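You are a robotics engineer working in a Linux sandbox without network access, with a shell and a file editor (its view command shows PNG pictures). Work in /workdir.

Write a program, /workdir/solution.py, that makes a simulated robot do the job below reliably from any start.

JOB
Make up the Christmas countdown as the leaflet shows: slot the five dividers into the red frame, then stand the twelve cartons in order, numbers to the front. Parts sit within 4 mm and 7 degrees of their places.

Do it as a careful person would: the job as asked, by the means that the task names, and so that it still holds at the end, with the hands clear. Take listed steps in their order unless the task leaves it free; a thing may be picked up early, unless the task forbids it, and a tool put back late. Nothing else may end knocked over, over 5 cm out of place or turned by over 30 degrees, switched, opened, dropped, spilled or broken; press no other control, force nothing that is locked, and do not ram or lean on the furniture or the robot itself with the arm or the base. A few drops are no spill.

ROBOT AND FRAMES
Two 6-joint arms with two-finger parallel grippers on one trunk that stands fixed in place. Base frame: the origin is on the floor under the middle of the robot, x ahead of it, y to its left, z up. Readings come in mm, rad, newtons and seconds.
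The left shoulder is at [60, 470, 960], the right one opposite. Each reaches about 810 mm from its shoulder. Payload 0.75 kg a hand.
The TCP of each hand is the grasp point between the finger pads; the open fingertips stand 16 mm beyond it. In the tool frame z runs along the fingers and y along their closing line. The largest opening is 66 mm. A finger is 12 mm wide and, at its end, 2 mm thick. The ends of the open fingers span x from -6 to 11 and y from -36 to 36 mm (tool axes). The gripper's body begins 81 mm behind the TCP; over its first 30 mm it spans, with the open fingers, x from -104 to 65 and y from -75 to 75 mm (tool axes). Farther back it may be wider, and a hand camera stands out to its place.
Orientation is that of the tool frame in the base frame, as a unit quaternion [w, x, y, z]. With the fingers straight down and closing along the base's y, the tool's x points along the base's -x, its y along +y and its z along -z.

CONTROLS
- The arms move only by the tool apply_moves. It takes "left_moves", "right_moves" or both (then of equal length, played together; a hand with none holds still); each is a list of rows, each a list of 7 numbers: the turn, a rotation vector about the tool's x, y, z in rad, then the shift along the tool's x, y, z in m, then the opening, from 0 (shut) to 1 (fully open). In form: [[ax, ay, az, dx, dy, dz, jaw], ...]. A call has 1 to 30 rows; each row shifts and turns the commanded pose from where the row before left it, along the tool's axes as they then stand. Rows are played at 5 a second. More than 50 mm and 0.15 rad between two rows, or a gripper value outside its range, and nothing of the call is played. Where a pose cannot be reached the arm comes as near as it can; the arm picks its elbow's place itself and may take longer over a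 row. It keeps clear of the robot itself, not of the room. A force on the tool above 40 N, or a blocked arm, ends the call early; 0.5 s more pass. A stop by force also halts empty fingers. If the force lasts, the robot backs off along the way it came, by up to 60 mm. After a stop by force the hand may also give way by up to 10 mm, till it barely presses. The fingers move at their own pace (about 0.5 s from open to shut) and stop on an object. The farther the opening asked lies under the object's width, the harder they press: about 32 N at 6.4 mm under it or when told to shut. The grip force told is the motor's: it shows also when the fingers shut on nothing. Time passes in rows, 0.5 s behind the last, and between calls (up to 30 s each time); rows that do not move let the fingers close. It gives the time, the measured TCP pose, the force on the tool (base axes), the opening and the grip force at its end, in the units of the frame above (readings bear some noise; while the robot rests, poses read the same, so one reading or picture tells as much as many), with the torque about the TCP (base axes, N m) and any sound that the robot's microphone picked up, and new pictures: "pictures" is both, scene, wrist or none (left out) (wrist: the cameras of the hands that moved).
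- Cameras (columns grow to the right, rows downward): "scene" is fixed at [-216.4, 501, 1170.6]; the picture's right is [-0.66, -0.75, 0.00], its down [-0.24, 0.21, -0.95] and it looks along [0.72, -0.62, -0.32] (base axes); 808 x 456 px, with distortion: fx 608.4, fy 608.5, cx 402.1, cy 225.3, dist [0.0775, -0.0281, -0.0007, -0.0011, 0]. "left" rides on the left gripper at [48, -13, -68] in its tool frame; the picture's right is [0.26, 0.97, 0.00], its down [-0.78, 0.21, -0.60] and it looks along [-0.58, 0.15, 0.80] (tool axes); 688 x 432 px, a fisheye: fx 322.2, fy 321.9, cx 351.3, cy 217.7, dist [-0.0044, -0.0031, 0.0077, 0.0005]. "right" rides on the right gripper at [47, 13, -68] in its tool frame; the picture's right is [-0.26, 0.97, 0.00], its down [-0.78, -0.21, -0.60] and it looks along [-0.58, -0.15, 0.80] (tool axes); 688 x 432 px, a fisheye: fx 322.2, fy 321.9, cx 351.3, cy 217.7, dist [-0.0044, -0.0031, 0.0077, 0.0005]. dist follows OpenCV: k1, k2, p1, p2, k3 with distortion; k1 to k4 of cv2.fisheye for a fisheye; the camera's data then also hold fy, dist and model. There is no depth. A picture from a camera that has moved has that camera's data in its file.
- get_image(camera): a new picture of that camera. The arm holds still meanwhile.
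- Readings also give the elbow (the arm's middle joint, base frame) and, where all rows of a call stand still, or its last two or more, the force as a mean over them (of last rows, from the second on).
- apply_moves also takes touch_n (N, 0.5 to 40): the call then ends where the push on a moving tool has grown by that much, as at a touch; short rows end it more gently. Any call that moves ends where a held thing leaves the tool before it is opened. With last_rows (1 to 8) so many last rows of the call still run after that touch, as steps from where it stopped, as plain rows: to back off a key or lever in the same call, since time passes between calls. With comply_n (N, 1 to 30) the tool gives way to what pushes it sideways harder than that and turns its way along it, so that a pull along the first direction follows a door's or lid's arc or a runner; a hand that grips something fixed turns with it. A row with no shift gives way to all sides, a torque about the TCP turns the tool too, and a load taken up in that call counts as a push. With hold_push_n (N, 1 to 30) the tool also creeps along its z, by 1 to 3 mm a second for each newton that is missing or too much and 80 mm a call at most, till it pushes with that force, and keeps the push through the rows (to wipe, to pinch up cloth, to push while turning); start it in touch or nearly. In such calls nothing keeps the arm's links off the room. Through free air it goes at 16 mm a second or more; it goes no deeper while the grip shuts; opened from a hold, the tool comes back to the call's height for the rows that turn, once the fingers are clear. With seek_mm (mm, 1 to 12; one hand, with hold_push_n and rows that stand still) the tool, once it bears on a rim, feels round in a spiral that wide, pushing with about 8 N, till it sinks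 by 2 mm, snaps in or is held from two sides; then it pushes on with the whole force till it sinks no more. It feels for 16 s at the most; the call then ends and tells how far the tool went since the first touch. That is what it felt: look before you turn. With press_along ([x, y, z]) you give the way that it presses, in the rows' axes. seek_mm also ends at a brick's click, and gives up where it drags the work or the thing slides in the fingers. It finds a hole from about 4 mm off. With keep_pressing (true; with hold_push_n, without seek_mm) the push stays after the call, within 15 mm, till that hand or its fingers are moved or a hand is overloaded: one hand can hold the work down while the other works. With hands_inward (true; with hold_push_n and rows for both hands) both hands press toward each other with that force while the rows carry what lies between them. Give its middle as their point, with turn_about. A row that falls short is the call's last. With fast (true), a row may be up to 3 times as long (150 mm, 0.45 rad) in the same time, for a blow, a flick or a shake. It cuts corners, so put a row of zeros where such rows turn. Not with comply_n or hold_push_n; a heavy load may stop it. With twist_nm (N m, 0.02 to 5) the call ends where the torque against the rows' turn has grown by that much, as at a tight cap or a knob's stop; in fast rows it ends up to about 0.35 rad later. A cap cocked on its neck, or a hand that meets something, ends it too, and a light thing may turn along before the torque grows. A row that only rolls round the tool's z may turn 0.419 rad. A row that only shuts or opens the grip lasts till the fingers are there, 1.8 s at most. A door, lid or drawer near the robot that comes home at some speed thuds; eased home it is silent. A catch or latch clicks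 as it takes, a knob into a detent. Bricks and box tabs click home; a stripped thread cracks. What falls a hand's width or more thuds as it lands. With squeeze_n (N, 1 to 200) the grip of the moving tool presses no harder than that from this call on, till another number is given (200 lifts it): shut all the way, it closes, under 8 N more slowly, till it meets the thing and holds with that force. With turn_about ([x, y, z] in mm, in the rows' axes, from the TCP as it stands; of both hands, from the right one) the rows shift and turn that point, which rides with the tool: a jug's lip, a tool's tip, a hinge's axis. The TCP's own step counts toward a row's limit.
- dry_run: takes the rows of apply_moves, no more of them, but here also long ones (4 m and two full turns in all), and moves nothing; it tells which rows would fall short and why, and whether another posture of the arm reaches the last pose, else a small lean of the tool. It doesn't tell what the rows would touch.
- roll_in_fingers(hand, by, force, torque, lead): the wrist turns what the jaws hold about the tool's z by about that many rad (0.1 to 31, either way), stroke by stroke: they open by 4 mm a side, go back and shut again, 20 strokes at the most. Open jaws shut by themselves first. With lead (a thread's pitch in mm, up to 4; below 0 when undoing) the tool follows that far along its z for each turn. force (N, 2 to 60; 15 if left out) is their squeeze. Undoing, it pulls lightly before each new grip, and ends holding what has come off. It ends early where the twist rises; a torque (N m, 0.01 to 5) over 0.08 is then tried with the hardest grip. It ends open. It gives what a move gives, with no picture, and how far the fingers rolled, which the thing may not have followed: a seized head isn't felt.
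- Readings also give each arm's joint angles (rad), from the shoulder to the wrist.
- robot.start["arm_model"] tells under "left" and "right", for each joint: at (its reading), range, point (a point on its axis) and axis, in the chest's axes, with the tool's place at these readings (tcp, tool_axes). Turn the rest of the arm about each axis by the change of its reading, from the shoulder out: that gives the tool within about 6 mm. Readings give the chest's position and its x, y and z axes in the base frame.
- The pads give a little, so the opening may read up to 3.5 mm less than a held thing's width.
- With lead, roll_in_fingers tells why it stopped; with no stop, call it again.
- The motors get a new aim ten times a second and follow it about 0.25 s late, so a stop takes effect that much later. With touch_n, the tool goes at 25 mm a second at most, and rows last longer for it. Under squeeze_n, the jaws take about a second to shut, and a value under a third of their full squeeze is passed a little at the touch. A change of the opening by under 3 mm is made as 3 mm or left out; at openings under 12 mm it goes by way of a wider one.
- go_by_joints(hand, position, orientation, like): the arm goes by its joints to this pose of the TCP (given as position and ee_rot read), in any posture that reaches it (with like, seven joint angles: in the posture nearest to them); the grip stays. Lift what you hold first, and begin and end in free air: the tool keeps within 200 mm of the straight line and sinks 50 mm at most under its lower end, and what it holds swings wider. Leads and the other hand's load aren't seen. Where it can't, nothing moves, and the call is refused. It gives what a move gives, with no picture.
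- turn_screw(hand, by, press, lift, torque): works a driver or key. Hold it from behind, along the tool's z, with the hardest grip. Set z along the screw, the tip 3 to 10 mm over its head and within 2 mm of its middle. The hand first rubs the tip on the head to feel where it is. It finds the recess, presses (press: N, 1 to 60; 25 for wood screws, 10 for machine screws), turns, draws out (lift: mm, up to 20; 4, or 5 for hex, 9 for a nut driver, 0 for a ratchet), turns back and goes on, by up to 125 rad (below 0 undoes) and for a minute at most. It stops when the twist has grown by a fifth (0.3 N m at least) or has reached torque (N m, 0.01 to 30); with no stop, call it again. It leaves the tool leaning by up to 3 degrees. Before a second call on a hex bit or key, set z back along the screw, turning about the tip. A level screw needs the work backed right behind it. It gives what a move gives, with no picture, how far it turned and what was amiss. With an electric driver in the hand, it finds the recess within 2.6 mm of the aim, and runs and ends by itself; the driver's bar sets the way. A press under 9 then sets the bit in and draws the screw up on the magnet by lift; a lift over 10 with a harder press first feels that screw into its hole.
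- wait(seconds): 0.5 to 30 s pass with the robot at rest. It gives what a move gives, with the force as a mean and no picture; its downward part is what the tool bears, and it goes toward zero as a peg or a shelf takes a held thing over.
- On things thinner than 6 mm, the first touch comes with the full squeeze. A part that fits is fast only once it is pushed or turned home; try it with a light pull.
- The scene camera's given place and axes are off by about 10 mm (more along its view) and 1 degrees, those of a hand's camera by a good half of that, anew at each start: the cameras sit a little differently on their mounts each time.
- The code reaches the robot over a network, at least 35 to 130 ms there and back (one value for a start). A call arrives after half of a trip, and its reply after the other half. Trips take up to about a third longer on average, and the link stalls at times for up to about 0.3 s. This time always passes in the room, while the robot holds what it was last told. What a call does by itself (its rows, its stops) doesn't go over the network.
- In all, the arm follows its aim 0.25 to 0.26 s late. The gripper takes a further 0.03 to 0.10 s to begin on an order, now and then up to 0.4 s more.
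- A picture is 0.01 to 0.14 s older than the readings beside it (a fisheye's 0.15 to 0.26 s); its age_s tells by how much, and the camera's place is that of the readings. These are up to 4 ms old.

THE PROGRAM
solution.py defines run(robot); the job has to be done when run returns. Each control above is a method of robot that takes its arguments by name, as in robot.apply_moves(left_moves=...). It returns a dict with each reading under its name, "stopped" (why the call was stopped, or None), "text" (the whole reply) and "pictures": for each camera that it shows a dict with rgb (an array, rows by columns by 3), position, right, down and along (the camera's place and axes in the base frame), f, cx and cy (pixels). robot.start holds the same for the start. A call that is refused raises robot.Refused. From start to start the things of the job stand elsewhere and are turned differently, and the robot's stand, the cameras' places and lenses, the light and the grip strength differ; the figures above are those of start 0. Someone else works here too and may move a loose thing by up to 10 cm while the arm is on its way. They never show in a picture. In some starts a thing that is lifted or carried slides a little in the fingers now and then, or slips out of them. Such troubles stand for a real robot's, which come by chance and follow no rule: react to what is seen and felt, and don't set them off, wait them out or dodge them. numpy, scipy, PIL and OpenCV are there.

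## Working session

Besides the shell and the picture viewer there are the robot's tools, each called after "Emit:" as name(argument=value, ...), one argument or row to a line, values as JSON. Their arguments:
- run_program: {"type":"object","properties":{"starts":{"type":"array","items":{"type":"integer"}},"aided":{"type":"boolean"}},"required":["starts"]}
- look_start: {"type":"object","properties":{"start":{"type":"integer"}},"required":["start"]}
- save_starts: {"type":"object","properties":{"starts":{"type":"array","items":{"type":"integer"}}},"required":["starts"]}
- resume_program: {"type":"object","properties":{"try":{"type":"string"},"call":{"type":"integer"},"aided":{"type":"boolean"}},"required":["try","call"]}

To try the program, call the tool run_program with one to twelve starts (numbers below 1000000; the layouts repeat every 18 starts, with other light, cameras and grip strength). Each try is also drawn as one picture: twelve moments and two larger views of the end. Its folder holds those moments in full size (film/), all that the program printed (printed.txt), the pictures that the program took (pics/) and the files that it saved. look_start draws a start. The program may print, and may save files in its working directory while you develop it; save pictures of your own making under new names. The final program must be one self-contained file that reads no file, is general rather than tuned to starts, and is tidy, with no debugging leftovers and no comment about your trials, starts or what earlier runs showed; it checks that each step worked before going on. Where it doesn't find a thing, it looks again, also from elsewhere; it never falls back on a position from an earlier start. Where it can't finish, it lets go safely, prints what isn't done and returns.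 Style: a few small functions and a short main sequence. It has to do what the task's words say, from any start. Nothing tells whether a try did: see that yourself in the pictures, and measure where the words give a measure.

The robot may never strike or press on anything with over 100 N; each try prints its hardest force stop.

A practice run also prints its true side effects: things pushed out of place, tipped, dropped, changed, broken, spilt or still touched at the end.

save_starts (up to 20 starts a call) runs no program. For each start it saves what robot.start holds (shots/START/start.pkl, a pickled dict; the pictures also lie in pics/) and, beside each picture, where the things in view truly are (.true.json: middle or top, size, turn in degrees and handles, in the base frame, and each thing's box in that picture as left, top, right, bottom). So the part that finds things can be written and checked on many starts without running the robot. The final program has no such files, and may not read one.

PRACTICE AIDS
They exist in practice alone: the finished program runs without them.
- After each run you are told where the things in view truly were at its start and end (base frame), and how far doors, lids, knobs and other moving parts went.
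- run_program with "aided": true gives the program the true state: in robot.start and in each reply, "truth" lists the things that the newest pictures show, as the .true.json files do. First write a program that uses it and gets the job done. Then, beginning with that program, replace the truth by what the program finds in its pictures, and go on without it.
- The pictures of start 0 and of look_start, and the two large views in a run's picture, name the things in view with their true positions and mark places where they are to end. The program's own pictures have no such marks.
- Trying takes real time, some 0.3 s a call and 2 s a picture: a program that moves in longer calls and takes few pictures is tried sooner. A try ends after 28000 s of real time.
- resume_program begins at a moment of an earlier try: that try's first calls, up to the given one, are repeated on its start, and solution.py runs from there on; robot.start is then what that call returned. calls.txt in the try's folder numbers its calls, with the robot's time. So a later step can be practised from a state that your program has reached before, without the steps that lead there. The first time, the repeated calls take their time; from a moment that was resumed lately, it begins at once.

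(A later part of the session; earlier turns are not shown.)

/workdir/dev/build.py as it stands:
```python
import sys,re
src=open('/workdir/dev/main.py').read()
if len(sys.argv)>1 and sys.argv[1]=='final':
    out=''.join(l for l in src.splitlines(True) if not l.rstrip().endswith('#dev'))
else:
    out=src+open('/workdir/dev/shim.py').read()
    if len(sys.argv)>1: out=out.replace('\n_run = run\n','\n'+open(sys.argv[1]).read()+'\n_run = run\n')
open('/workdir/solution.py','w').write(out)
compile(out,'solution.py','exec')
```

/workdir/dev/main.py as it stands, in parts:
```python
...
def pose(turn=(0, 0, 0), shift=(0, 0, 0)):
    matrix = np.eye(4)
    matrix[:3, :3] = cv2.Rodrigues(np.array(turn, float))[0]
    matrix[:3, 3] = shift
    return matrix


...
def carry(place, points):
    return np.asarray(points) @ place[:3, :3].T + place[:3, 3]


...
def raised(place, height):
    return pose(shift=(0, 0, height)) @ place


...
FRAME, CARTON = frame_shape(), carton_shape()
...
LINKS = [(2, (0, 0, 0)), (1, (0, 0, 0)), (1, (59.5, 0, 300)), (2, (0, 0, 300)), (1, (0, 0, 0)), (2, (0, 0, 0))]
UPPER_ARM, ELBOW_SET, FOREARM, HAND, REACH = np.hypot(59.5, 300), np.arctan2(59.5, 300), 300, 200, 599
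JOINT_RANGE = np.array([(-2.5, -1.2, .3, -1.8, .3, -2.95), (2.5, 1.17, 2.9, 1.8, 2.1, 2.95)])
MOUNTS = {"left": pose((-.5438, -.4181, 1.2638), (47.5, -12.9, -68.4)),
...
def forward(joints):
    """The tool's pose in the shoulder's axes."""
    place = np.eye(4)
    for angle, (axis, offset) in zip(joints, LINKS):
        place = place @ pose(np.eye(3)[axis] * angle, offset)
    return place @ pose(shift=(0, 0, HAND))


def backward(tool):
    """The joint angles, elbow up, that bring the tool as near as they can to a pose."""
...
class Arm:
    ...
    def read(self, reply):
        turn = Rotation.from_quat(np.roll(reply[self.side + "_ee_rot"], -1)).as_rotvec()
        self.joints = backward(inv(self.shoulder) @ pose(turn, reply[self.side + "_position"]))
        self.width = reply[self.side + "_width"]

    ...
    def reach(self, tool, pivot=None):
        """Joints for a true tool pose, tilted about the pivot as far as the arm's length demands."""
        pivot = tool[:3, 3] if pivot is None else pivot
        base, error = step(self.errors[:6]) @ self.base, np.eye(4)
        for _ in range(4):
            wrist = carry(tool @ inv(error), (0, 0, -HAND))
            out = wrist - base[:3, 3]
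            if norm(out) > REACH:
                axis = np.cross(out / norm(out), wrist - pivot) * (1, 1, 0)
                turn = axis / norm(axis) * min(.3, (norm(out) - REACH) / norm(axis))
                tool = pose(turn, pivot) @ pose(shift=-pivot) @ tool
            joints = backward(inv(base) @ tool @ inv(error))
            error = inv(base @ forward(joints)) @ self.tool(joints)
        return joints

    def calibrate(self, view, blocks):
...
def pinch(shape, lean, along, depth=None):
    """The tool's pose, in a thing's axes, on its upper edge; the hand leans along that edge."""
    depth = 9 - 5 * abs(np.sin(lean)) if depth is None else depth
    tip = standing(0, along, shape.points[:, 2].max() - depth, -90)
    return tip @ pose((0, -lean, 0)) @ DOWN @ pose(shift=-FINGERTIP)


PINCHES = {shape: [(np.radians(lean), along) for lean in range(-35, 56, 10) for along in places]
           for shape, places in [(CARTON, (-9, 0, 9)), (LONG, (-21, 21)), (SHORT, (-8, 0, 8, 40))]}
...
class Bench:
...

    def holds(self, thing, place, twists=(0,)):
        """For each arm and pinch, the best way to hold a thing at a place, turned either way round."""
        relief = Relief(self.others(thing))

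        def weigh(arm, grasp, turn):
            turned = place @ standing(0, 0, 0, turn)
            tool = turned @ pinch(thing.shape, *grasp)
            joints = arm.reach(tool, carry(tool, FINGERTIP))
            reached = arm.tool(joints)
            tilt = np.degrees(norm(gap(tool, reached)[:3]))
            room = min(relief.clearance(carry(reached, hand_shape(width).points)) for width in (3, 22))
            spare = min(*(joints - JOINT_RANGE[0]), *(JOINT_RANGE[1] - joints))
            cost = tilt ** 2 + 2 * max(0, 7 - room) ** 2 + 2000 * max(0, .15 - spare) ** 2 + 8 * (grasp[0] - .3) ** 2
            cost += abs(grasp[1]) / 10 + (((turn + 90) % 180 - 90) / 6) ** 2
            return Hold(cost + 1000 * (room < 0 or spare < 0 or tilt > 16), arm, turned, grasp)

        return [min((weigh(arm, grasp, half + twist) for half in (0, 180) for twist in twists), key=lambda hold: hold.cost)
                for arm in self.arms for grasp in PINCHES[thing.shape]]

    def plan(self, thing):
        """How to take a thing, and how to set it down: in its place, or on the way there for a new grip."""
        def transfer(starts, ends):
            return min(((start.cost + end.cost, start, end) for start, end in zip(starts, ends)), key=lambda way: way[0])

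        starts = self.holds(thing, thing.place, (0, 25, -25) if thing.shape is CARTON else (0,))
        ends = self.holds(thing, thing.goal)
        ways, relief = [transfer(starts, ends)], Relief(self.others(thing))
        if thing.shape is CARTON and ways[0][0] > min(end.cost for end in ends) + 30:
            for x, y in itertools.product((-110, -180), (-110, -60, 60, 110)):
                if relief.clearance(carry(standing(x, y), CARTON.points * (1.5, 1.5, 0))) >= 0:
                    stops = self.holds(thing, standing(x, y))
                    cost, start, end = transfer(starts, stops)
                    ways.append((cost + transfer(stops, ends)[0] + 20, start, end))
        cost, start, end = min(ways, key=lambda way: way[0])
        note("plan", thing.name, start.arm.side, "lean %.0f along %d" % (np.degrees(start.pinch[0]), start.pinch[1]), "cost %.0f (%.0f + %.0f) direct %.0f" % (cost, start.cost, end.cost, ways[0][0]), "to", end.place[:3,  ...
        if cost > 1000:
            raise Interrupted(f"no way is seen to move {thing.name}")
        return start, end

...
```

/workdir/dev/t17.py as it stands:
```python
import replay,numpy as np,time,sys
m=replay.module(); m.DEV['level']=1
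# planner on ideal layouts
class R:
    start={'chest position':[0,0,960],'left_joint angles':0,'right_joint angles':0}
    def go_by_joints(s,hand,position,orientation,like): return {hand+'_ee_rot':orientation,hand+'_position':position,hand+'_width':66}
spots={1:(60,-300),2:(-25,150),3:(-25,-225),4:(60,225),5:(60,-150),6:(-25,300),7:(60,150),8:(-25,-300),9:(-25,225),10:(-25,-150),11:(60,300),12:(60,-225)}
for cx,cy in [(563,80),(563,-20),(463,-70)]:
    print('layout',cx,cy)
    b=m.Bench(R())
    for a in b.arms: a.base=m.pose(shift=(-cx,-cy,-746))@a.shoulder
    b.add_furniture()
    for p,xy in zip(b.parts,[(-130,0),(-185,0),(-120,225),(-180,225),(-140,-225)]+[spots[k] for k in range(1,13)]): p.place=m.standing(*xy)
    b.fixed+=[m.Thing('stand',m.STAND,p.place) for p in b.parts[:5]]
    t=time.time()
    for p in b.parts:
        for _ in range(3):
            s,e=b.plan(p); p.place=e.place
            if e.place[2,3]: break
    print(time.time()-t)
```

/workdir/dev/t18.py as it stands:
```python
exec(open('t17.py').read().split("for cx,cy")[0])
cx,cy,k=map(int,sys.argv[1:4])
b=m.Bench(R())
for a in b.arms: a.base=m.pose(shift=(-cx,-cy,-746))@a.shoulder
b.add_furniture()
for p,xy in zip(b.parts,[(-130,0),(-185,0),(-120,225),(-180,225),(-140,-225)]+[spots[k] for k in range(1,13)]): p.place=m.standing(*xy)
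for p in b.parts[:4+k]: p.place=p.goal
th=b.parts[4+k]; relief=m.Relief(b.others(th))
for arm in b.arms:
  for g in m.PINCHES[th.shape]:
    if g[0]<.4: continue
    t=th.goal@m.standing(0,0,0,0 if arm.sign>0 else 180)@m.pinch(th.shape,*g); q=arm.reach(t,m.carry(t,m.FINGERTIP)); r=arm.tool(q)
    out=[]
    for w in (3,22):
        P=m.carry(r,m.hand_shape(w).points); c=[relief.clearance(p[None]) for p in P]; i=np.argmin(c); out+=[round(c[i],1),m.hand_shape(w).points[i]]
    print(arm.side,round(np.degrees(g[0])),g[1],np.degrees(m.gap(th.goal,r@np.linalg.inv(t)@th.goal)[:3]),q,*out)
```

```bash
cd /workdir && cat > dev/ed.py <<'E'
P='/workdir/dev/main.py'
s=open(P).read()
def rep(a,b):
    global s
    assert s.count(a)==1,(s.count(a),a)
    s=s.replace(a,b); open(P,'w').write(s)
def between(a,b,new):
    global s
    assert s.count(a)==1,(s.count(a),a)
    i=s.index(a); j=s.index(b,i) if b else len(s); s=s[:i]+new+s[j:]; open(P,'w').write(s)
E
cd dev && python - <<'E'
from ed import *
rep("UPPER_ARM, ELBOW_SET, FOREARM, HAND, REACH = np.hypot(59.5, 300), np.arctan2(59.5, 300), 300, 200, 599",
"UPPER_ARM, ELBOW_SET, FOREARM, HAND = np.hypot(59.5, 300), np.arctan2(59.5, 300), 300, 200\nREACH, SHOULDER_END = 599, 1.19")
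rep("(2.5, 1.17, 2.9, 1.8, 2.1, 2.95)","(2.5, 1.4, 2.9, 1.8, 2.15, 2.95)")
between("        for _ in range(4):\n            wrist = carry(tool @ inv(error)","        return joints",'''        for _ in range(4):
            wrist = carry(tool @ inv(error), (0, 0, -HAND))
            out = wrist - base[:3, 3]
            under = max(0, np.arccos(out @ base[:3, 2] / norm(out)) - SHOULDER_END - ELBOW_SET)
            excess = norm(out) - min(REACH, (UPPER_ARM + FOREARM) * np.cos(under))
            if excess > 0:
                axis = np.cross(out / norm(out), wrist - pivot) * (1, 1, 0)
                tool = pose(axis / norm(axis) * min(.3, excess / norm(axis)), pivot) @ pose(shift=-pivot) @ tool
            joints = backward(inv(base) @ tool @ inv(error))
            error = inv(base @ forward(joints)) @ self.tool(joints)
''')
rep("ends = self.holds(thing, thing.goal)","ends = self.holds(thing, thing.goal, drop=8 if thing.shape is CARTON else 0)")
rep("def holds(self, thing, place, twists=(0,)):","def holds(self, thing, place, twists=(0,), drop=0):")
rep("            tool = turned @ pinch(thing.shape, *grasp)","            tool = raised(turned, drop) @ pinch(thing.shape, *grasp)")
rep("for lean in range(-35, 56, 10)","for lean in (-30, -15, 0, 15, 25, 35, 42, 48, 54)")
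E
cd .. && python dev/build.py && cd dev && sed -i 's/\[(563,80),(563,-20),(463,-70)\]/[(563,80),(563,30),(563,-20),(513,30),(463,-70)]/' t17.py && python t17.py;  python t18.py 563 80 4 | grep left
```

```text
layout 563 80
[0 0] plan long divider left lean 25 along 21 cost 4 (2 + 2) direct 4 to [21.  0.  3.] twist 0
[0 0] plan long divider left lean 15 along 21 cost 4 (2 + 2) direct 4 to [-21.   0.   3.] twist 0
[0 0] plan short divider left lean 15 along 0 cost 0 (0 + 0) direct 0 to [ 0. 42.  3.] twist 0
[0 0] plan short divider left lean 15 along 0 cost 0 (0 + 0) direct 0 to [0. 0. 3.] twist 0
[0 0] plan short divider left lean 35 along 40 cost 10 (5 + 6) direct 10 to [  0. -42.   3.] twist 0
[0 0] plan carton 1 (red) right lean 15 along 0 cost 20 (0 + 0) direct 2825 to [-110. -110.    0.] twist 180
[0 0] plan carton 1 (red) left lean 25 along 0 cost 0 (0 + 0) direct 0 to [42. 63.  3.] twist 180
[0 0] plan carton 2 (cream) left lean 35 along 0 cost 2 (1 + 1) direct 2 to [42. 21.  3.] twist 0
[0 0] plan carton 3 (green) right lean 15 along 0 cost 30 (0 + 0) direct 1770 to [-110. -110.    0.] twist 180
[0 0] plan carton 3 (green) left lean 54 along 0 cost 10 (3 + 7) direct 10 to [ 42. -21.   3.] twist 180
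[0 0] plan carton 4 (pink) left lean 48 along 9 cost 119 (3 + 116) direct 119 to [ 42. -63.   3.] twist 0
[0 0] plan carton 5 (teal) right lean 35 along 0 cost 39 (18 + 1) direct 3490 to [-110. -110.    0.] twist 155
[0 0] plan carton 5 (teal) left lean 15 along 0 cost 0 (0 + 0) direct 0 to [ 0. 63.  3.] twist 180
[0 0] plan carton 6 (gold) left lean 15 along 0 cost 0 (0 + 0) direct 0 to [ 0. 21.  3.] twist 0
[0 0] plan carton 7 (white) left lean 25 along 0 cost 0 (0 + 0) direct 0 to [  0. -21.   3.] twist 0
[0 0] plan carton 8 (blue) right lean 48 along 9 cost 7 (3 + 4) direct 7 to [  0. -63.   3.] twist 180
[0 0] plan carton 9 (orange) left lean 15 along 0 cost 0 (0 + 0) direct 0 to [-42.  63.   3.] twist 0
[0 0] plan carton 10 (purple) left lean 42 along 0 cost 20 (19 + 2) direct 20 to [-42.  21.   3.] twist 25
[0 0] plan carton 11 (brown) left lean 15 along 0 cost 0 (0 + 0) direct 0 to [-42. -21.   3.] twist 0
[0 0] plan carton 12 (grey) right lean 35 along 0 cost 2 (1 + 1) direct 2 to [-42. -63.   3.] twist 180
12.858683586120605
layout 563 30
[0 0] plan long divider left lean 35 along 21 cost 18 (3 + 15) direct 18 to [21.  0.  3.] twist 0
[0 0] plan long divider left lean 25 along 21 cost 4 (2 + 2) direct 4 to [-21.   0.   3.] twist 0
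[0 0] plan short divider left lean 25 along 0 cost 0 (0 + 0) direct 0 to [ 0. 42.  3.] twist 0
[0 0] plan short divider left lean 35 along -8 cost 3 (2 + 2) direct 3 to [0. 0. 3.] twist 0
[0 0] plan short divider right lean 42 along -8 cost 5 (2 + 2) direct 5 to [  0. -42.   3.] twist 0
[0 0] plan carton 1 (red) right lean 15 along 0 cost 23 (0 + 0) direct 2368 to [-110. -110.    0.] twist 180
[0 0] plan carton 1 (red) left lean 42 along 0 cost 3 (2 + 2) direct 3 to [42. 63.  3.] twist 0
[0 0] plan carton 2 (cream) left lean 48 along 9 cost 20 (3 + 16) direct 20 to [42. 21.  3.] twist 0
[0 0] plan carton 3 (green) right lean 15 along 0 cost 188 (0 + 0) direct 1291 to [-110. -110.    0.] twist 0
[0 0] plan carton 3 (green) left lean 42 along 9 cost 168 (2 + 165) direct 168 to [ 42. -21.   3.] twist 0
[0 0] plan carton 4 (pink) left lean 15 along 0 cost 62 (0 + 0) direct 1653 to [-110.  -60.    0.] twist 0
[0 0] plan carton 4 (pink) right lean 54 along 9 cost 42 (4 + 38) direct 42 to [ 42. -63.   3.] twist 180
[0 0] plan carton 5 (teal) right lean 42 along 9 cost 25 (3 + 2) direct 1808 to [-110.  -60.    0.] twist 180
[0 0] plan carton 5 (teal) left lean 25 along 0 cost 0 (0 + 0) direct 0 to [ 0. 63.  3.] twist 180
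[0 0] plan carton 6 (gold) left lean 35 along 0 cost 2 (1 + 1) direct 2 to [ 0. 21.  3.] twist 0
[0 0] plan carton 7 (white) left lean 42 along 0 cost 3 (2 + 2) direct 3 to [  0. -21.   3.] twist 0
[0 0] plan carton 8 (blue) right lean 35 along 0 cost 2 (1 + 1) direct 2 to [  0. -63.   3.] twist 0
[0 0] plan carton 9 (orange) left lean 15 along 0 cost 0 (0 + 0) direct 0 to [-42.  63.   3.] twist 0
[0 0] plan carton 10 (purple) right lean 42 along 0 cost 3 (2 + 2) direct 3 to [-42.  21.   3.] twist 180
[0 0] plan carton 11 (brown) left lean 25 along 0 cost 0 (0 + 0) direct 0 to [-42. -21.   3.] twist 0
[0 0] plan carton 12 (grey) right lean 25 along 0 cost 0 (0 + 0) direct 0 to [-42. -63.   3.] twist 180
14.478419780731201
layout 563 -20
[0 0] plan long divider right lean 35 along 21 cost 35 (3 + 32) direct 35 to [21.  0.  3.] twist 180
[0 0] plan long divider right lean 25 along 21 cost 4 (2 + 2) direct 4 to [-21.   0.   3.] twist 180
[0 0] plan short divider left lean 35 along -8 cost 3 (2 + 2) direct 3 to [ 0. 42.  3.] twist 0
[0 0] plan short divider left lean 35 along 40 cost 17 (5 + 13) direct 17 to [0. 0. 3.] twist 0
[0 0] plan short divider right lean 25 along 0 cost 0 (0 + 0) direct 0 to [  0. -42.   3.] twist 0
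[0 0] plan carton 1 (red) right lean 15 along 0 cost 40 (0 + 0) direct 1811 to [-110. -110.    0.] twist 180
[0 0] plan carton 1 (red) left lean 54 along 9 cost 20 (4 + 16) direct 20 to [42. 63.  3.] twist 0
[0 0] plan carton 2 (cream) left lean 42 along 9 cost 224 (2 + 221) direct 224 to [42. 21.  3.] twist 0
[0 0] plan carton 3 (green) right lean 48 along 9 cost 25 (3 + 22) direct 25 to [ 42. -21.   3.] twist 180
[0 0] plan carton 4 (pink) left lean 25 along 0 cost 23 (0 + 0) direct 2457 to [-110.   60.    0.] twist 0
[0 0] plan carton 4 (pink) right lean 42 along 0 cost 3 (2 + 2) direct 3 to [ 42. -63.   3.] twist 180
[0 0] plan carton 5 (teal) right lean 25 along 0 cost 23 (1 + 0) direct 52 to [-110.  -60.    0.] twist 180
[0 0] plan carton 5 (teal) left lean 35 along 0 cost 2 (1 + 1) direct 2 to [ 0. 63.  3.] twist 180
[0 0] plan carton 6 (gold) left lean 42 along 0 cost 4 (2 + 3) direct 4 to [ 0. 21.  3.] twist 0
[0 0] plan carton 7 (white) left lean 42 along 0 cost 25 (2 + 2) direct 70 to [-110.  -60.    0.] twist 0
[0 0] plan carton 7 (white) right lean 35 along 0 cost 2 (1 + 1) direct 2 to [  0. -21.   3.] twist 180
[0 0] plan carton 8 (blue) right lean 25 along 0 cost 0 (0 + 0) direct 0 to [  0. -63.   3.] twist 0
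[0 0] plan carton 9 (orange) left lean 15 along 0 cost 0 (0 + 0) direct 0 to [-42.  63.   3.] twist 0
[0 0] plan carton 10 (purple) right lean 25 along 0 cost 1 (0 + 1) direct 1 to [-42.  21.   3.] twist 180
[0 0] plan carton 11 (brown) left lean 42 along 0 cost 3 (2 + 2) direct 3 to [-42. -21.   3.] twist 0
[0 0] plan carton 12 (grey) right lean 15 along 0 cost 0 (0 + 0) direct 0 to [-42. -63.   3.] twist 180
14.72828984260559
layout 513 30
[0 0] plan long divider left lean 15 along 21 cost 4 (2 + 2) direct 4 to [21.  0.  3.] twist 0
[0 0] plan long divider left lean 15 along -21 cost 4 (2 + 2) direct 4 to [-21.   0.   3.] twist 0
[0 0] plan short divider left lean 15 along 0 cost 0 (0 + 0) direct 0 to [ 0. 42.  3.] twist 0
[0 0] plan short divider left lean 15 along 0 cost 0 (0 + 0) direct 0 to [0. 0. 3.] twist 0
[0 0] plan short divider right lean 25 along 0 cost 0 (0 + 0) direct 0 to [  0. -42.   3.] twist 0
[0 0] plan carton 1 (red) right lean 15 along 0 cost 20 (0 + 0) direct 1567 to [-110.  -60.    0.] twist 0
[0 0] plan carton 1 (red) left lean 15 along 0 cost 0 (0 + 0) direct 0 to [42. 63.  3.] twist 180
[0 0] plan carton 2 (cream) left lean 25 along 0 cost 0 (0 + 0) direct 0 to [42. 21.  3.] twist 0
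[0 0] plan carton 3 (green) right lean 42 along 0 cost 3 (2 + 2) direct 3 to [ 42. -21.   3.] twist 180
[0 0] plan carton 4 (pink) left lean 48 along 9 cost 15 (3 + 12) direct 15 to [ 42. -63.   3.] twist 0
[0 0] plan carton 5 (teal) right lean 54 along 9 cost 9 (4 + 5) direct 9 to [ 0. 63.  3.] twist 180
[0 0] plan carton 6 (gold) left lean 15 along 0 cost 0 (0 + 0) direct 0 to [ 0. 21.  3.] twist 0
[0 0] plan carton 7 (white) left lean 25 along 0 cost 0 (0 + 0) direct 0 to [  0. -21.   3.] twist 0
[0 0] plan carton 8 (blue) right lean 15 along 0 cost 0 (0 + 0) direct 0 to [  0. -63.   3.] twist 0
[0 0] plan carton 9 (orange) left lean 15 along 0 cost 0 (0 + 0) direct 0 to [-42.  63.   3.] twist 0
[0 0] plan carton 10 (purple) right lean 25 along 0 cost 0 (0 + 0) direct 0 to [-42.  21.   3.] twist 180
[0 0] plan carton 11 (brown) left lean 15 along 0 cost 0 (0 + 0) direct 0 to [-42. -21.   3.] twist 0
[0 0] plan carton 12 (grey) right lean 15 along 0 cost 0 (0 + 0) direct 0 to [-42. -63.   3.] twist 180
10.141654253005981
layout 463 -70
[0 0] plan long divider right lean 15 along -21 cost 4 (2 + 2) direct 4 to [21.  0.  3.] twist 0
[0 0] plan long divider right lean 15 along -21 cost 4 (2 + 2) direct 4 to [-21.   0.   3.] twist 0
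[0 0] plan short divider left lean 25 along 0 cost 0 (0 + 0) direct 0 to [ 0. 42.  3.] twist 0
[0 0] plan short divider right lean 25 along 0 cost 0 (0 + 0) direct 0 to [0. 0. 3.] twist 180
[0 0] plan short divider right lean 15 along 0 cost 0 (0 + 0) direct 0 to [  0. -42.   3.] twist 0
[0 0] plan carton 1 (red) right lean 25 along 0 cost 0 (0 + 0) direct 0 to [42. 63.  3.] twist 0
[0 0] plan carton 2 (cream) right lean 25 along 0 cost 0 (0 + 0) direct 0 to [42. 21.  3.] twist 180
[0 0] plan carton 3 (green) right lean 15 along 0 cost 0 (0 + 0) direct 0 to [ 42. -21.   3.] twist 0
[0 0] plan carton 4 (pink) left lean 15 along 0 cost 20 (0 + 0) direct 1375 to [-110.   60.    0.] twist 0
[0 0] plan carton 4 (pink) right lean 15 along 0 cost 0 (0 + 0) direct 0 to [ 42. -63.   3.] twist 0
[0 0] plan carton 5 (teal) right lean 15 along 0 cost 0 (0 + 0) direct 0 to [ 0. 63.  3.] twist 0
[0 0] plan carton 6 (gold) left lean 25 along 0 cost 0 (0 + 0) direct 0 to [ 0. 21.  3.] twist 0
[0 0] plan carton 7 (white) left lean 35 along 0 cost 2 (1 + 1) direct 2 to [  0. -21.   3.] twist 0
[0 0] plan carton 8 (blue) right lean 15 along 0 cost 0 (0 + 0) direct 0 to [  0. -63.   3.] twist 0
[0 0] plan carton 9 (orange) left lean 15 along 0 cost 0 (0 + 0) direct 0 to [-42.  63.   3.] twist 0
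[0 0] plan carton 10 (purple) right lean 15 along 0 cost 0 (0 + 0) direct 0 to [-42.  21.   3.] twist 0
[0 0] plan carton 11 (brown) left lean 25 along 0 cost 0 (0 + 0) direct 0 to [-42. -21.   3.] twist 0
[0 0] plan carton 12 (grey) right lean 15 along 0 cost 0 (0 + 0) direct 0 to [-42. -63.   3.] twist 0
10.082423686981201
left 25 -9 [-11.61 -16.23  -0.01] [-0.6   1.19  0.54 -0.48  0.87  1.25] 16.2 [ 17.62   5.25 -22.18] 22.8 [ 17.62  14.75 -22.18]
left 25 0 [-10.34 -14.78  -0.  ] [-0.59  1.19  0.52 -0.47  0.91  1.23] 10.0 [ 15.4    4.25 -12.  ] 17.4 [13.18 12.75 -1.82]
left 25 9 [ -9.16 -13.4   -0.  ] [-0.58  1.19  0.51 -0.46  0.96  1.22] -1.6 [12.07 -2.75  3.27] 8.2 [ 12.07 -12.25   3.27]
left 35 -9 [ -9.1  -14.07  -0.01] [-0.56  1.19  0.59 -0.71  0.85  1.43] 9.7 [ 16.51   4.75 -17.09] 14.5 [ 68.     5.09 -74.  ]
left 35 0 [ -7.84 -12.4   -0.  ] [-0.55  1.19  0.57 -0.68  0.9   1.4 ] 4.4 [14.29  3.75 -6.91] 12.8 [ 14.29 -13.25  -6.91]
left 35 9 [ -6.68 -10.84  -0.  ] [-0.53  1.19  0.56 -0.66  0.94  1.37] -2.4 [12.07 -2.75  3.27] 6.5 [ 11.7  -18.27   3.92]
left 42 -9 [ -7.94 -13.49  -0.01] [-0.53  1.19  0.64 -0.89  0.84  1.59] 3.0 [ 68.   0. -74.] 3.0 [ 68.   0. -74.]
left 42 0 [ -6.62 -11.54  -0.01] [-0.52  1.19  0.62 -0.85  0.88  1.54] 2.6 [14.29  3.75 -6.91] 5.6 [ 68.   0. -74.]
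left 42 9 [-5.45 -9.74 -0.  ] [-0.51  1.19  0.61 -0.82  0.93  1.5 ] -3.3 [12.07 -2.75  3.27] 5.9 [ 11.7  -18.27   3.92]
left 48 -9 [ -7.43 -14.17  -0.02] [-0.51  1.19  0.69 -1.06  0.83  1.76] -6.9 [ 68.   0. -74.] -6.9 [ 68.   0. -74.]
left 48 0 [ -6.02 -11.75  -0.01] [-0.5   1.19  0.67 -1.01  0.87  1.69] -4.1 [ 68.   0. -74.] -4.1 [ 68.   0. -74.]
left 48 9 [-4.79 -9.6  -0.  ] [-0.48  1.19  0.65 -0.97  0.92  1.64] -4.3 [12.07 -2.75  3.27] -1.7 [ 68.   0. -74.]
left 54 -9 [ -7.49 -17.08  -0.05] [-0.49  1.19  0.76 -1.27  0.82  2.  ] -19.3 [ 68.    -5.09 -74.  ] -19.3 [ 68.    -5.09 -74.  ]
left 54 0 [ -5.91 -13.68  -0.02] [-0.48  1.19  0.73 -1.2   0.86  1.89] -16.1 [ 68.    -5.09 -74.  ] -16.1 [ 68.    -5.09 -74.  ]
left 54 9 [ -4.57 -10.85  -0.01] [-0.47  1.19  0.72 -1.14  0.9   1.81] -13.3 [ 68.    -5.09 -74.  ] -13.3 [ 68.    -5.09 -74.  ]
```

Emit:
run_program(
  starts=[0,2,9],
)

```text
start 0: the program ran to its end; ended at 437 s after 230 calls; force stops 0; side effects: none; picture: runs/009_start0/film.png
truly, at the start (base frame, mm): long divider middle [433.0, -20.0, 759.0], turned -90.0 degrees; long divider middle [378.0, -20.0, 759.0], turned -90.0 degrees; short divider middle [443.0, 205.0, 759.0], turned -90.0 degrees; short divider middle [383.0, 205.0, 759.0], turned -90.0 degrees; short divider middle [423.0, -245.0, 759.0], turned -90.0 degrees; red favor carton middle [634.0, -331.0, 775.0], turned 142.0 degrees; cream favor carton middle [549.0, 128.0, 775.0], turned -71.0 degrees; green favor carton middle [538.0, -245.0, 775.0], turned -78.0 degrees; pink favor carton middle [623.0, 205.0, 775.0], turned -94.0 degrees; teal favor carton middle [623.0, -170.0, 775.0], turned -81.0 degrees; gold favor carton middle [538.0, 280.0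, 775.0], turned -104.0 degrees; white favor carton middle [623.0, 130.0, 775.0], turned -85.0 degrees; blue favor carton middle [538.0, -320.0, 775.0], turned -98.0 degrees; orange favor carton middle [538.0, 205.0, 775.0], turned -78.0 degrees; purple favor carton middle [538.0, -170.0, 775.0], turned -94.0 degrees; brown favor carton middle [641.0, 266.0, 775.0], turned 25.0 degrees
truly, at the end (base frame, mm): long divider middle [589.0, -18.0, 762.0], turned -89.0 degrees; long divider middle [547.0, -18.0, 762.0], turned -89.0 degrees; short divider middle [568.0, -18.0, 762.0], turned 0.0 degrees; short divider middle [568.0, 24.0, 762.0], turned 0.0 degrees; short divider middle [571.0, -59.0, 775.0], turned 0.0 degrees; red favor carton middle [634.0, -331.0, 775.0], turned 142.0 degrees; cream favor carton middle [484.0, 134.0, 775.0], turned -74.0 degrees; green favor carton middle [539.0, -245.0, 775.0], turned -78.0 degrees; pink favor carton middle [624.0, 205.0, 775.0], turned -94.0 degrees; teal favor carton middle [624.0, -170.0, 775.0], turned -81.0 degrees; gold favor carton middle [539.0, 280.0, 775.0], turned -104.0 degrees; white favor carton middle [624.0, 130.0, 775.0], turned -85.0 degrees; blue favor carton middle [538.0, -320.0, 775.0], turned -98.0 degrees; orange favor carton middle [539.0, 205.0, 775.0], turned -78.0 degrees; purple favor carton middle [539.0, -170.0, 775.0], turned -94.0 degrees; brown favor carton middle [642.0, 266.0, 775.0], turned 25.0 degrees
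Traceback (most recent call last):
  File "solution.py", line 1025, in run
    try: _run(Recorder(robot))
         ~~~~^^^^^^^^^^^^^^^^^
  File "solution.py", line 990, in run
    bench.put(end)
    ~~~~~~~~~^^^^^
  File "solution.py", line 973, in put
    raise Interrupted(f"{thing.name} is not seen where it was put")
<run_path>.Interrupted: short divider is not seen where it was put
real 488 cpu 26 calls 230 sim 437.3

start 2: the program ran to its end; ended at 556 s after 262 calls; force stops 0; side effects: day pink is still touched; picture: runs/009_start2/film.png
truly, at the start (base frame, mm): long divider middle [333.0, -70.0, 759.0], turned -90.0 degrees; long divider middle [278.0, -70.0, 759.0], turned -90.0 degrees; short divider middle [343.0, 155.0, 759.0], turned -90.0 degrees; short divider middle [283.0, 155.0, 759.0], turned -90.0 degrees; short divider middle [323.0, -295.0, 759.0], turned -90.0 degrees; red favor carton middle [523.0, -370.0, 775.0], turned -85.0 degrees; cream favor carton middle [438.0, 80.0, 775.0], turned -98.0 degrees; green favor carton middle [419.0, -310.0, 775.0], turned -34.0 degrees; pink favor carton middle [523.0, 155.0, 775.0], turned -94.0 degrees; teal favor carton middle [523.0, -220.0, 775.0], turned -81.0 degrees; gold favor carton middle [438.0, 230.0, 775.0], turned -104.0 degrees; white favor carton middle [523.0, 80.0, 775.0], turned -85.0 degrees; blue favor carton middle [438.0, -370.0, 775.0], turned -98.0 degrees; orange favor carton middle [438.0, 155.0, 775.0], turned -78.0 degrees; purple favor carton middle [438.0, -220.0, 775.0], turned -94.0 degrees; brown favor carton middle [523.0, 230.0, 775.0], turned -81.0 degrees
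truly, at the end (base frame, mm): long divider middle [485.0, -70.0, 762.0], turned 90.0 degrees; long divider middle [443.0, -70.0, 762.0], turned -90.0 degrees; short divider middle [464.0, -70.0, 762.0], turned -180.0 degrees; short divider middle [464.0, -28.0, 762.0], turned -180.0 degrees; short divider middle [465.0, -112.0, 762.0], turned 0.0 degrees; red favor carton middle [506.0, -6.0, 778.0], turned 90.0 degrees; cream favor carton middle [507.0, -47.0, 778.0], turned -90.0 degrees; green favor carton middle [506.0, -91.0, 778.0], turned 90.0 degrees; pink favor carton middle [509.0, -131.0, 804.0], turned -90.0 degrees; teal favor carton middle [522.0, -220.0, 775.0], turned -81.0 degrees; gold favor carton middle [438.0, 230.0, 775.0], turned -104.0 degrees; white favor carton middle [523.0, 80.0, 775.0], turned -85.0 degrees; blue favor carton middle [437.0, -370.0, 775.0], turned -98.0 degrees; orange favor carton middle [438.0, 155.0, 775.0], turned -78.0 degrees; purple favor carton middle [437.0, -220.0, 775.0], turned -94.0 degrees; brown favor carton middle [523.0, 230.0, 775.0], turned -81.0 degrees
Traceback (most recent call last):
  File "solution.py", line 1025, in run
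    try: _run(Recorder(robot))
         ~~~~^^^^^^^^^^^^^^^^^
  File "solution.py", line 990, in run
    bench.put(end)
    ~~~~~~~~~^^^^^
  File "solution.py", line 963, in put
    arm.grip(16)
    ~~~~~~~~^^^^
  File "solution.py", line 621, in grip
    self.play([self.command] * 3, **options)
    ~~~~~~~~~^^^^^^^^^^^^^^^^^^^^^^^^^^^^^^^
  File "solution.py", line 600, in play
    raise Interrupted(reply["stopped"] or "a pose was out of reach")
<run_path>.Interrupted: a pose was out of reach
real 570 cpu 30 calls 262 sim 556.4

start 9: the program ran to its end; ended at 614 s after 311 calls; force stops 0; side effects: none; picture: runs/009_start9/film.png
truly, at the start (base frame, mm): long divider middle [383.0, 80.0, 759.0], turned -90.0 degrees; long divider middle [328.0, 80.0, 759.0], turned -90.0 degrees; short divider middle [393.0, 305.0, 759.0], turned -90.0 degrees; short divider middle [333.0, 305.0, 759.0], turned -90.0 degrees; short divider middle [373.0, -145.0, 759.0], turned -90.0 degrees; red favor carton middle [573.0, -220.0, 775.0], turned -85.0 degrees; cream favor carton middle [488.0, 230.0, 775.0], turned -98.0 degrees; green favor carton middle [507.0, -133.0, 775.0], turned -43.0 degrees; pink favor carton middle [573.0, 305.0, 775.0], turned -94.0 degrees; teal favor carton middle [583.0, -80.0, 775.0], turned -63.0 degrees; gold favor carton middle [508.0, 389.0, 775.0], turned -132.0 degrees; white favor carton middle [573.0, 230.0, 775.0], turned -85.0 degrees; blue favor carton middle [488.0, -220.0, 775.0], turned -98.0 degrees; orange favor carton middle [488.0, 305.0, 775.0], turned -78.0 degrees; purple favor carton middle [488.0, -70.0, 775.0], turned -94.0 degrees; brown favor carton middle [590.0, 371.0, 775.0], turned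 60.0 degrees
truly, at the end (base frame, mm): long divider middle [538.0, 75.0, 762.0], turned -91.0 degrees; long divider middle [496.0, 75.0, 762.0], turned -91.0 degrees; short divider middle [518.0, 117.0, 762.0], turned -1.0 degrees; short divider middle [517.0, 75.0, 762.0], turned -1.0 degrees; short divider middle [516.0, 33.0, 762.0], turned -1.0 degrees; red favor carton middle [561.0, 137.0, 778.0], turned 89.0 degrees; cream favor carton middle [559.0, 96.0, 778.0], turned -91.0 degrees; green favor carton middle [559.0, 52.0, 778.0], turned 89.0 degrees; pink favor carton middle [558.0, 10.0, 778.0], turned -91.0 degrees; teal favor carton middle [517.0, 137.0, 778.0], turned -90.0 degrees; gold favor carton middle [508.0, 389.0, 775.0], turned -132.0 degrees; white favor carton middle [573.0, 230.0, 775.0], turned -85.0 degrees; blue favor carton middle [488.0, -220.0, 775.0], turned -98.0 degrees; orange favor carton middle [488.0, 305.0, 775.0], turned -78.0 degrees; purple favor carton middle [488.0, -70.0, 775.0], turned -94.0 degrees; brown favor carton middle [590.0, 371.0, 775.0], turned 60.0 degrees
Traceback (most recent call last):
  File "solution.py", line 1025, in run
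    try: _run(Recorder(robot))
         ~~~~^^^^^^^^^^^^^^^^^
  File "solution.py", line 989, in run
    bench.pick(part, start)
    ~~~~~~~~~~^^^^^^^^^^^^^
  File "solution.py", line 915, in pick
    raise Interrupted(f"{thing.name} is not where it was")
<run_path>.Interrupted: carton 6 (gold) is not where it was
real 611 cpu 35 calls 311 sim 614.1
```

```bash
cd /workdir && grep -n "plan" runs/009_start0/notes.txt | head -3; awk '/plan/{p=1} p' runs/009_start0/notes.txt | cut -c1-190 | head -130
```

```text
126:[35 111] plan long divider right lean 35 along 21 cost 42 (3 + 39) direct 42 to [21.  0.  3.] twist 180
193:[69 176] plan long divider right lean 25 along 21 cost 4 (2 + 2) direct 4 to [-21.   0.   3.] twist 180
257:[100 222] plan short divider left lean 25 along 40 cost 8 (4 + 4) direct 8 to [ 0. 42.  3.] twist 0
[35 111] plan long divider right lean 35 along 21 cost 42 (3 + 39) direct 42 to [21.  0.  3.] twist 180
[36 126]    move left want [ 99.   -99.    99.   -16.94  99.   -99.  ] miss [ 0.42 -2.78 -1.78 -0.01  0.56  4.43]
[37 132]    move right want [-0.03  7.51  2.93  6.97 -8.04 -9.68] miss [-0.46 -2.3   3.28  3.75 -3.74 -5.78]
[37 132] frame right 1 0.76 [0.76 0.79] [ 0.1  -0.05 -0.1 ] [0.27 0.47 0.03] sd [1.   1.15 0.97] [0.2  0.23 0.21]
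[37 132] see long divider 0.55 [ 0.03  0.49 -0.26] [-0.41 -0.31  0.51]
[38 133]    move right want [ -2.8   99.    13.7   96.35 -79.38 -99.  ] miss [ 3.23 -1.58  0.64 -0.43  2.37  3.51]
[38 133]   steer 2.03 [-1.99  1.02  0.19]
[39 135]    move right want [  0.     0.     0.   -12.15  -7.57   0.94] miss [-1.15  2.39  0.07 -1.55 -2.21 10.62]
[39 135]   steer 1.01 [ 0.94 -0.51 -0.48]
[40 136]    move right want [ -2.18  30.55  -1.95  41.97 -13.4  -50.5 ] miss [ 0.62  2.   -2.55 -4.31  5.76  7.77]
[40 136]   steer 0.88 [-0.84  0.18 -0.21]
[41 137] pinched 1.8 lean 35.1 along 20.1 height 19.5 lateral 0.2
[42 138]    move right want [ -0.75 -31.83   4.22 -27.87  18.14  31.32] miss [-1.76  2.26 -3.06  9.64  6.81 -6.31]
[43 142]    move right want [  0.06  35.62  -3.96   4.55 -17.86 -12.5 ] miss [ -1.49 -14.75  22.12   6.53  -9.53  -8.77]
[43 142] in hand 0.47 [0.47 0.47 0.47 0.78] [ 0.21  0.68 -0.31] [0.06 1.52 1.27] sd [0.8  0.29 0.29] [0.26 0.92 0.91]
[43 142] frame right 1 0.77 [0.77 0.75] [ 0.05 -0.   -0.07] [-0.26  0.15  0.18] sd [0.9  0.79 0.93] [0.06 0.14 0.08]
[44 144]    move right want [  0.43  24.98  18.13  26.04 -53.06 -48.53] miss [ -0.76   4.76 -10.29  -5.44   8.7    5.14]
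[44 144] in hand 0.53 [0.53 0.53 0.53 0.81] [ 0.03  0.2  -0.04] [0.06 0.79 0.45] sd [0.77 0.28 0.28] [0.25 0.87 0.87]
[44 144] frame right 1 0.78 [0.78 0.78] [ 0.07 -0.06  0.01] [ 0.08  0.25 -0.04] sd [0.47 0.45 0.46] [0.05 0.12 0.06]
[45 145]    move right want [  0.71   1.03  14.82  12.14 -15.29 -13.76] miss [-0.57 -4.1  16.    5.68 -6.78 -4.48]
[45 145]   steer 0.85 [-0.69 -0.3  -0.34]
[46 146]    move right want [ 0.    0.   -2.57  0.   -1.98 -2.66] miss [ 0.67  2.85 -1.87 -1.51 -4.7  -3.81]
[46 146]   steer 1.2 [ 1.02  0.45 -0.34]
[47 147]    move right want [ 0.   -6.22  8.15  0.    0.    0.  ] miss [-0.02  0.01  5.13 -0.11  3.24  3.57]
[47 147]   steer 1.25 [-1.18 -0.64 -0.69]
[48 148]    move right want [ 0.   -2.18  0.    2.31 -6.55 -4.6 ] miss [ 0.05 -5.1   7.66  1.13 -0.19 -3.46]
[48 148]   steer 1.19 [-1.08 -0.37  0.2 ]
[49 150]    move right want [ 0.    0.    3.5   1.84 -7.54 -2.28] miss [-0.33 -1.7   8.32 -1.15  2.58 -1.3 ]
[49 150]   steer 1.44 [-1.37 -1.07 -0.72]
[50 151]    move right want [ 0.   -1.64  0.    4.89 -8.21 -3.41] miss [ 0.18  2.63 -4.76 -4.83 -0.41  6.31]
[50 151]   steer 1.39 [ 1.15 -0.26 -0.19]
[51 152]    move right want [ 0.   -2.84  5.03  4.33  0.   -6.32] miss [ 0.28 -6.71 11.81  1.43 -7.38  1.32]
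[51 152]   steer 0.53 [ 0.03 -0.22  0.2 ]
[52 153]    move right want [ 0.   0.   0.   0.   0.  -5.9] miss [ 0.15 -0.06 -0.89 -0.38  0.68  6.69]
[52 153]   steer 0.61 [-0.04 -0.16  0.29]
[53 154]    move right want [ 0.    0.    0.    0.    0.   -5.65] miss [-0.74  3.12 -7.23  6.62  5.23 -5.31]
[54 156]    move right want [ 0.   15.33  0.    0.    0.    0.  ] miss [ 0.15 -2.68  0.62 -3.99  1.06 -1.7 ]
[54 156] gate 29 lowest 24.3 [ 0.75 -0.11 25.84] [-3.26  5.31  0.28]
[55 157]    move right want [  0.54   8.57   0.32   5.86 -24.98 -13.03] miss [ -0.17   6.59 -10.7   -4.52  12.73   2.94]
[55 157]   steer 1.33 [-1.08 -0.43 -0.22]
[56 158]    move right want [ 0.    0.    0.    1.81 -5.19  2.51] miss [0.49 1.04 0.43 3.08 1.6  1.85]
[56 158]   steer 0.93 [-0.89  0.6  -0.21]
[57 160]    move right want [ 0.    0.   -3.37 -5.79  0.    0.  ] miss [ 0.96 -1.29 -1.05 -2.82 -5.58  4.27]
[57 160]   steer 1.55 [1.31 0.47 0.34]
[58 161]    move right want [ 0.    0.    0.   -1.82  6.29 -1.86] miss [-0.46  2.46 -8.48 -2.5   9.29  0.99]
[58 161]   steer 0.85 [-0.64 -0.39  0.34]
[59 162]    move right want [ 0.    4.28 -4.78  0.    0.    4.9 ] miss [ 0.35 -5.37  6.63 -2.96 -5.2  -2.28]
[59 162]   steer 0.72 [ 0.48 -0.52  0.32]
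[60 163]    move right want [0.   2.38 0.   4.35 0.   0.  ] miss [ -0.72   5.01 -17.46  -3.94   8.94   9.33]
[60 163]   steer 1.17 [ 1.   -0.01  0.7 ]
[61 164]    move right want [ 0.    0.    6.1   2.83  0.   -4.09] miss [ 0.69 -1.07 -3.94  6.08 -8.05 -4.72]
[61 164]   steer 1.75 [1.23 1.74 1.21]
[62 165]    move right want [ 0.    0.    6.31 -7.82  5.76  3.53] miss [-0.31 -2.12 -0.77  8.97 -1.82 -2.44]
[62 165]   steer 1.21 [-0.24  1.19  0.96]
[63 166]    move right want [ 0.    0.    4.44 -7.08  0.    1.08] miss [-0.43  0.62 -4.41 -2.16  3.08  0.02]
[64 168]    move right want [ 0.   17.12  0.    0.    0.    0.  ] miss [ 1.45 -9.32 16.43  0.4  -7.97  2.43]
[64 168] gate 15.8 lowest 10.5 [ 0.53  0.3  11.23] [-2.64  5.11 -0.08]
[65 170]    move right want [ -1.51  -6.8   49.07  32.54 -55.18 -54.71] miss [ 0.15 -6.36  3.13  1.03 -3.1   5.32]
[65 170] down 6.9252368532093485 lowest 5.0 [-2.27 -1.31  7.47] [-3.88  6.54 -0.36]
[66 171] in hand 0.45 [0.45 0.45 0.44 0.74] [ 0.33 -1.27  0.06] [ 0.5   0.16 -0.21] sd [0.71 0.29 0.28] [0.25 0.85 0.8 ]
[66 171] frame right 1 0.46 [0.46 0.46 0.46 0.51] [ 0.05  0.03 -0.05] [ 0.9  -0.16 -0.43] sd [0.63 0.59 0.64] [0.1  0.09 0.05]
[66 171] down 6.9252368532093485 lowest 5.2 [-0.67 -0.89  7.21] [-3.55  5.28 -0.21]
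[68 174]    move right want [  0.07 -25.73   4.29  -8.76  17.05  15.72] miss [-0.5   5.34  6.37  2.16 -9.58 -0.34]
[69 176]    move right want [  0.78 -80.64 -39.08 -40.26  97.05  74.47] miss [-0.27  8.34 -3.25 -1.    2.71  1.71]
[69 176] frame right 1 0.6 [0.6  0.62] [ 0.13  0.04 -0.03] [-0.13 -0.44 -2.03] sd [0.63 0.6  0.58] [0.07 0.19 0.1 ]
[69 176] see long divider 0.39 [ 0.25  3.35 -0.11] [-1.41  0.17  0.84]
[69 176] RESULT long divider 0.39 [-1.41  0.17  0.84] [ 0.25  3.35 -0.11]
[69 176] plan long divider right lean 25 along 21 cost 4 (2 + 2) direct 4 to [-21.   0.   3.] twist 180
[70 180]    move right want [-0.03  6.12  3.07  3.93 -8.38 -5.48] miss [ 1.6   2.6  -7.41 -0.39 -2.42  2.23]
[70 180] frame right 1 0.75 [0.75 0.83] [ 0.1  -0.04  0.09] [ 0.42 -1.18 -2.12] sd [0.84 0.96 0.91] [0.29 0.23 0.27]
[70 180] see long divider 0.44 [ 0.09  0.41 -0.24] [-1.79 -2.95  0.21]
[71 181]    move right want [ -5.17  94.53  46.03  77.76 -99.   -99.  ] miss [-2.29  0.71 -4.04 -0.23 -2.94 -6.13]
[71 181]   steer 2.36 [2.31 0.27 0.27]
[72 182]    move right want [ 0.    1.48  0.    5.55 10.66  1.5 ] miss [-0.2   2.93 -0.85 -1.49  1.42  8.79]
[72 182]   steer 0.45 [ 0.05 -0.14 -0.42]
[73 184]    move right want [  2.38  26.09   6.53  18.33 -37.78 -31.67] miss [-0.13  0.48 -4.38  3.37  6.96  5.39]
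[73 184]   steer 0.69 [-0.62  0.66  0.29]
[74 185] pinched 1.8 lean 25.1 along 20.1 height 20.0 lateral 0.4
[75 186]    move right want [  0.41 -29.93   2.94 -25.01  19.71  22.68] miss [ 1.04  2.37 -0.9  -1.23  1.3  -0.5 ]
[76 190]    move right want [ -0.08  11.35  39.68   5.33 -46.54 -18.68] miss [  0.98 -12.96  15.73  -0.54  -8.88  -1.95]
[76 190] in hand 0.56 [0.56 0.56 0.56 0.88] [ 1.35  0.69 -0.56] [-0.12  2.37  1.58] sd [1.29 0.28 0.34] [0.28 1.02 1.24]
[76 190] frame right 1 0.69 [0.69 0.72] [0.13 0.01 0.  ] [-0.03 -1.12 -2.04] sd [0.78 0.73 0.72] [0.06 0.12 0.1 ]
[77 192]    move right want [ -7.    47.96  -7.69  39.63 -38.85 -38.21] miss [ 2.32  1.43 -4.37 -3.02  6.91  0.16]
[77 192] in hand 0.56 [0.56 0.56 0.56 0.86] [-0.31  0.15  0.08] [0.17 0.49 0.79] sd [1.23 0.27 0.33] [0.27 0.97 1.22]
[77 192] frame right 1 0.66 [0.66 0.69] [-0.06  0.01 -0.05] [ 0.   -0.55 -0.86] sd [0.48 0.46 0.46] [0.05 0.12 0.08]
[78 193]    move right want [ -0.    26.13 -38.99  -5.66  17.6   16.28] miss [ -0.76 -13.59  30.52   0.16 -14.09  -5.6 ]
[78 193]   steer 1.52 [-0.53 -1.5  -0.11]
[79 194]    move right want [ 0.    5.33 -9.26  4.49  0.    0.  ] miss [-0.75 -3.23 10.01 -1.82  7.36  6.84]
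[79 194]   steer 2.6 [-1.94 -2.21 -0.66]
[80 195]    move right want [  0.     8.46 -20.38   3.02   0.    -5.16] miss [-0.3   6.46 -5.98 -1.52 12.44  2.09]
[80 195]   steer 1.58 [-1.5  -1.16 -0.91]
[81 196]    move right want [  0.     2.5  -12.75   0.     0.     2.12] miss [ 0.45  0.66  1.21 -0.75 -2.98  2.45]
[81 196]   steer 0.58 [ 0.45  0.18 -0.24]
[82 197]    move right want [ 0.    0.   -2.76  0.    3.87  0.  ] miss [0.16 3.23 0.43 5.28 6.7  1.02]
[82 197]   steer 2.22 [-2.19  0.23 -0.64]
[83 199]    move right want [  0.     1.51 -10.73  -7.06   0.     0.  ] miss [-0.32  4.45 -3.08 -4.32 -0.97  2.09]
[83 199]   steer 1.42 [ 1.31 -0.5  -0.68]
[84 200]    move right want [ 0.    0.   -5.65  4.53  6.61  0.  ] miss [ 0.27  1.3   2.57 -5.8  -3.33  3.03]
[84 200]   steer 1.31 [ 1.12 -0.65 -0.7 ]
[85 201]    move right want [ 0.    0.   -5.85  4.73  5.67  0.  ] miss [-0.6  -1.86 12.24  6.78 -6.73 -7.12]
[85 201]   steer 0.97 [-0.84  0.45 -0.63]
[86 202]    move right want [ 0.    0.   -7.45 -4.51  3.52  3.87] miss [-0.35  0.48  9.31  2.76 -5.61 -6.18]
[87 204]    move right want [0.   8.21 0.   0.   0.   0.  ] miss [ 0.5  -6.76 -3.38 -2.86  5.47 11.35]
[87 204] gate 29 lowest 28.2 [ 0.85  0.5  25.35] [ 0.07 -0.72 -0.27]
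[88 205]    move right want [  1.61  -3.24  37.16   1.54 -47.17 -24.11] miss [ 0.79 -4.71  7.02  2.62 -5.85 -4.37]
[88 205]   steer 0.8 [-0.47  0.75  0.66]
[89 206]    move right want [ 0.    0.    5.33 -3.8  -2.96  0.  ] miss [-0.52 -4.41 13.22  5.55 -7.93 -6.07]
[89 206]   steer 0.76 [-0.58  0.23 -0.26]
[90 207]    move right want [ 0.   -1.69  0.   -2.4   0.    4.55] miss [ 1.84 -5.61  1.64 -5.62 -3.51  1.33]
[90 207]   steer 0.86 [0.23 0.08 0.83]
[91 208]    move right want [ 0.    3.26  1.46  0.    0.   -1.68] miss [ 0.39 -2.44  1.71 -3.33  8.25  1.02]
[91 208]   steer 1.69 [-1.6  -1.29  0.04]
[92 210]    move right want [  0.     7.58 -13.43   0.     0.     2.23] miss [ -0.65   6.57 -11.42   0.63   7.2    7.73]
[92 210]   steer 0.62 [ 0.39 -0.08 -0.15]
[93 211]    move right want [ 0.  0.  0.  0.  0. -6.] miss [ 0.14  0.58 -1.17 -0.12  0.49  6.38]
[93 211]   steer 0.62 [ 0.39  0.02 -0.15]
[94 212]    move right want [ 0.    0.    0.    0.    0.   -6.02] miss [ 0.29 -2.29  4.91 -0.47 -3.81 -0.66]
[94 212]   steer 0.38 [ 0.33  0.03 -0.18]
[95 214]    move right want [ 0.   11.89  0.    0.    0.    0.  ] miss [ -0.34 -11.38  13.58   7.96 -18.3   -4.67]
[95 214] gate 15.8 lowest 14.2 [-1.14 -1.5  11.66] [-0.36  0.7  -0.17]
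[96 215]    move right want [ -1.99   8.77  21.94   8.18 -24.64 -17.77] miss [-0.98 -9.69 -0.76  2.72 -3.   -1.13]
[96 215] down 2.999997341407038 lowest 8.7 [-2.76 -1.65  7.04] [-0.95  1.13 -0.1 ]
[97 216] in hand 0.5 [0.5  0.49 0.49 0.72] [-1.84 -0.54 -0.07] [ 0.22 -0.19  0.87] sd [1.39 0.3  0.38] [0.29 1.02 1.25]
[97 216] frame right 1 0.31 [0.31 0.31 0.31 0.29] [ 0.05 -0.05  0.08] [-0.03 -1.03 -0.81] sd [0.48 0.46 0.47] [0.06 0.1  0.09]
[97 216] frame right 9 0.31 [0.3  0.31 0.12 0.4 ] [-0.21  0.03  0.06] [ 0.98  4.76 -1.83] sd [1.43 1.39 1.42] [0.11 0.24 0.16]
[97 216] down 2.999997341407038 lowest 7.0 [-2.77 -2.61  7.97] [-2.88  0.66 -0.17]
[99 220]    move right want [  0.06 -20.17  -6.58  -4.65  24.52  11.77] miss [ 0.38  8.4  -2.56 -0.19  2.72  0.03]
[100 222]    move right want [ -0.29 -69.03 -48.7  -13.97  91.82  42.93] miss [-0.09 -2.15  2.38 -1.33  3.37  7.7 ]
[100 222] frame right 1 0.58 [0.58 0.57 0.57 0.64] [ 0.23 -0.05  0.25] [ 2.   -2.29 -2.05] sd [0.69 0.66 0.62] [0.07 0.22 0.13]
[100 222] see long divider 0.27 [ 0.02 -0.27 -0.48] [-1.38 -0.66  2.53]
```

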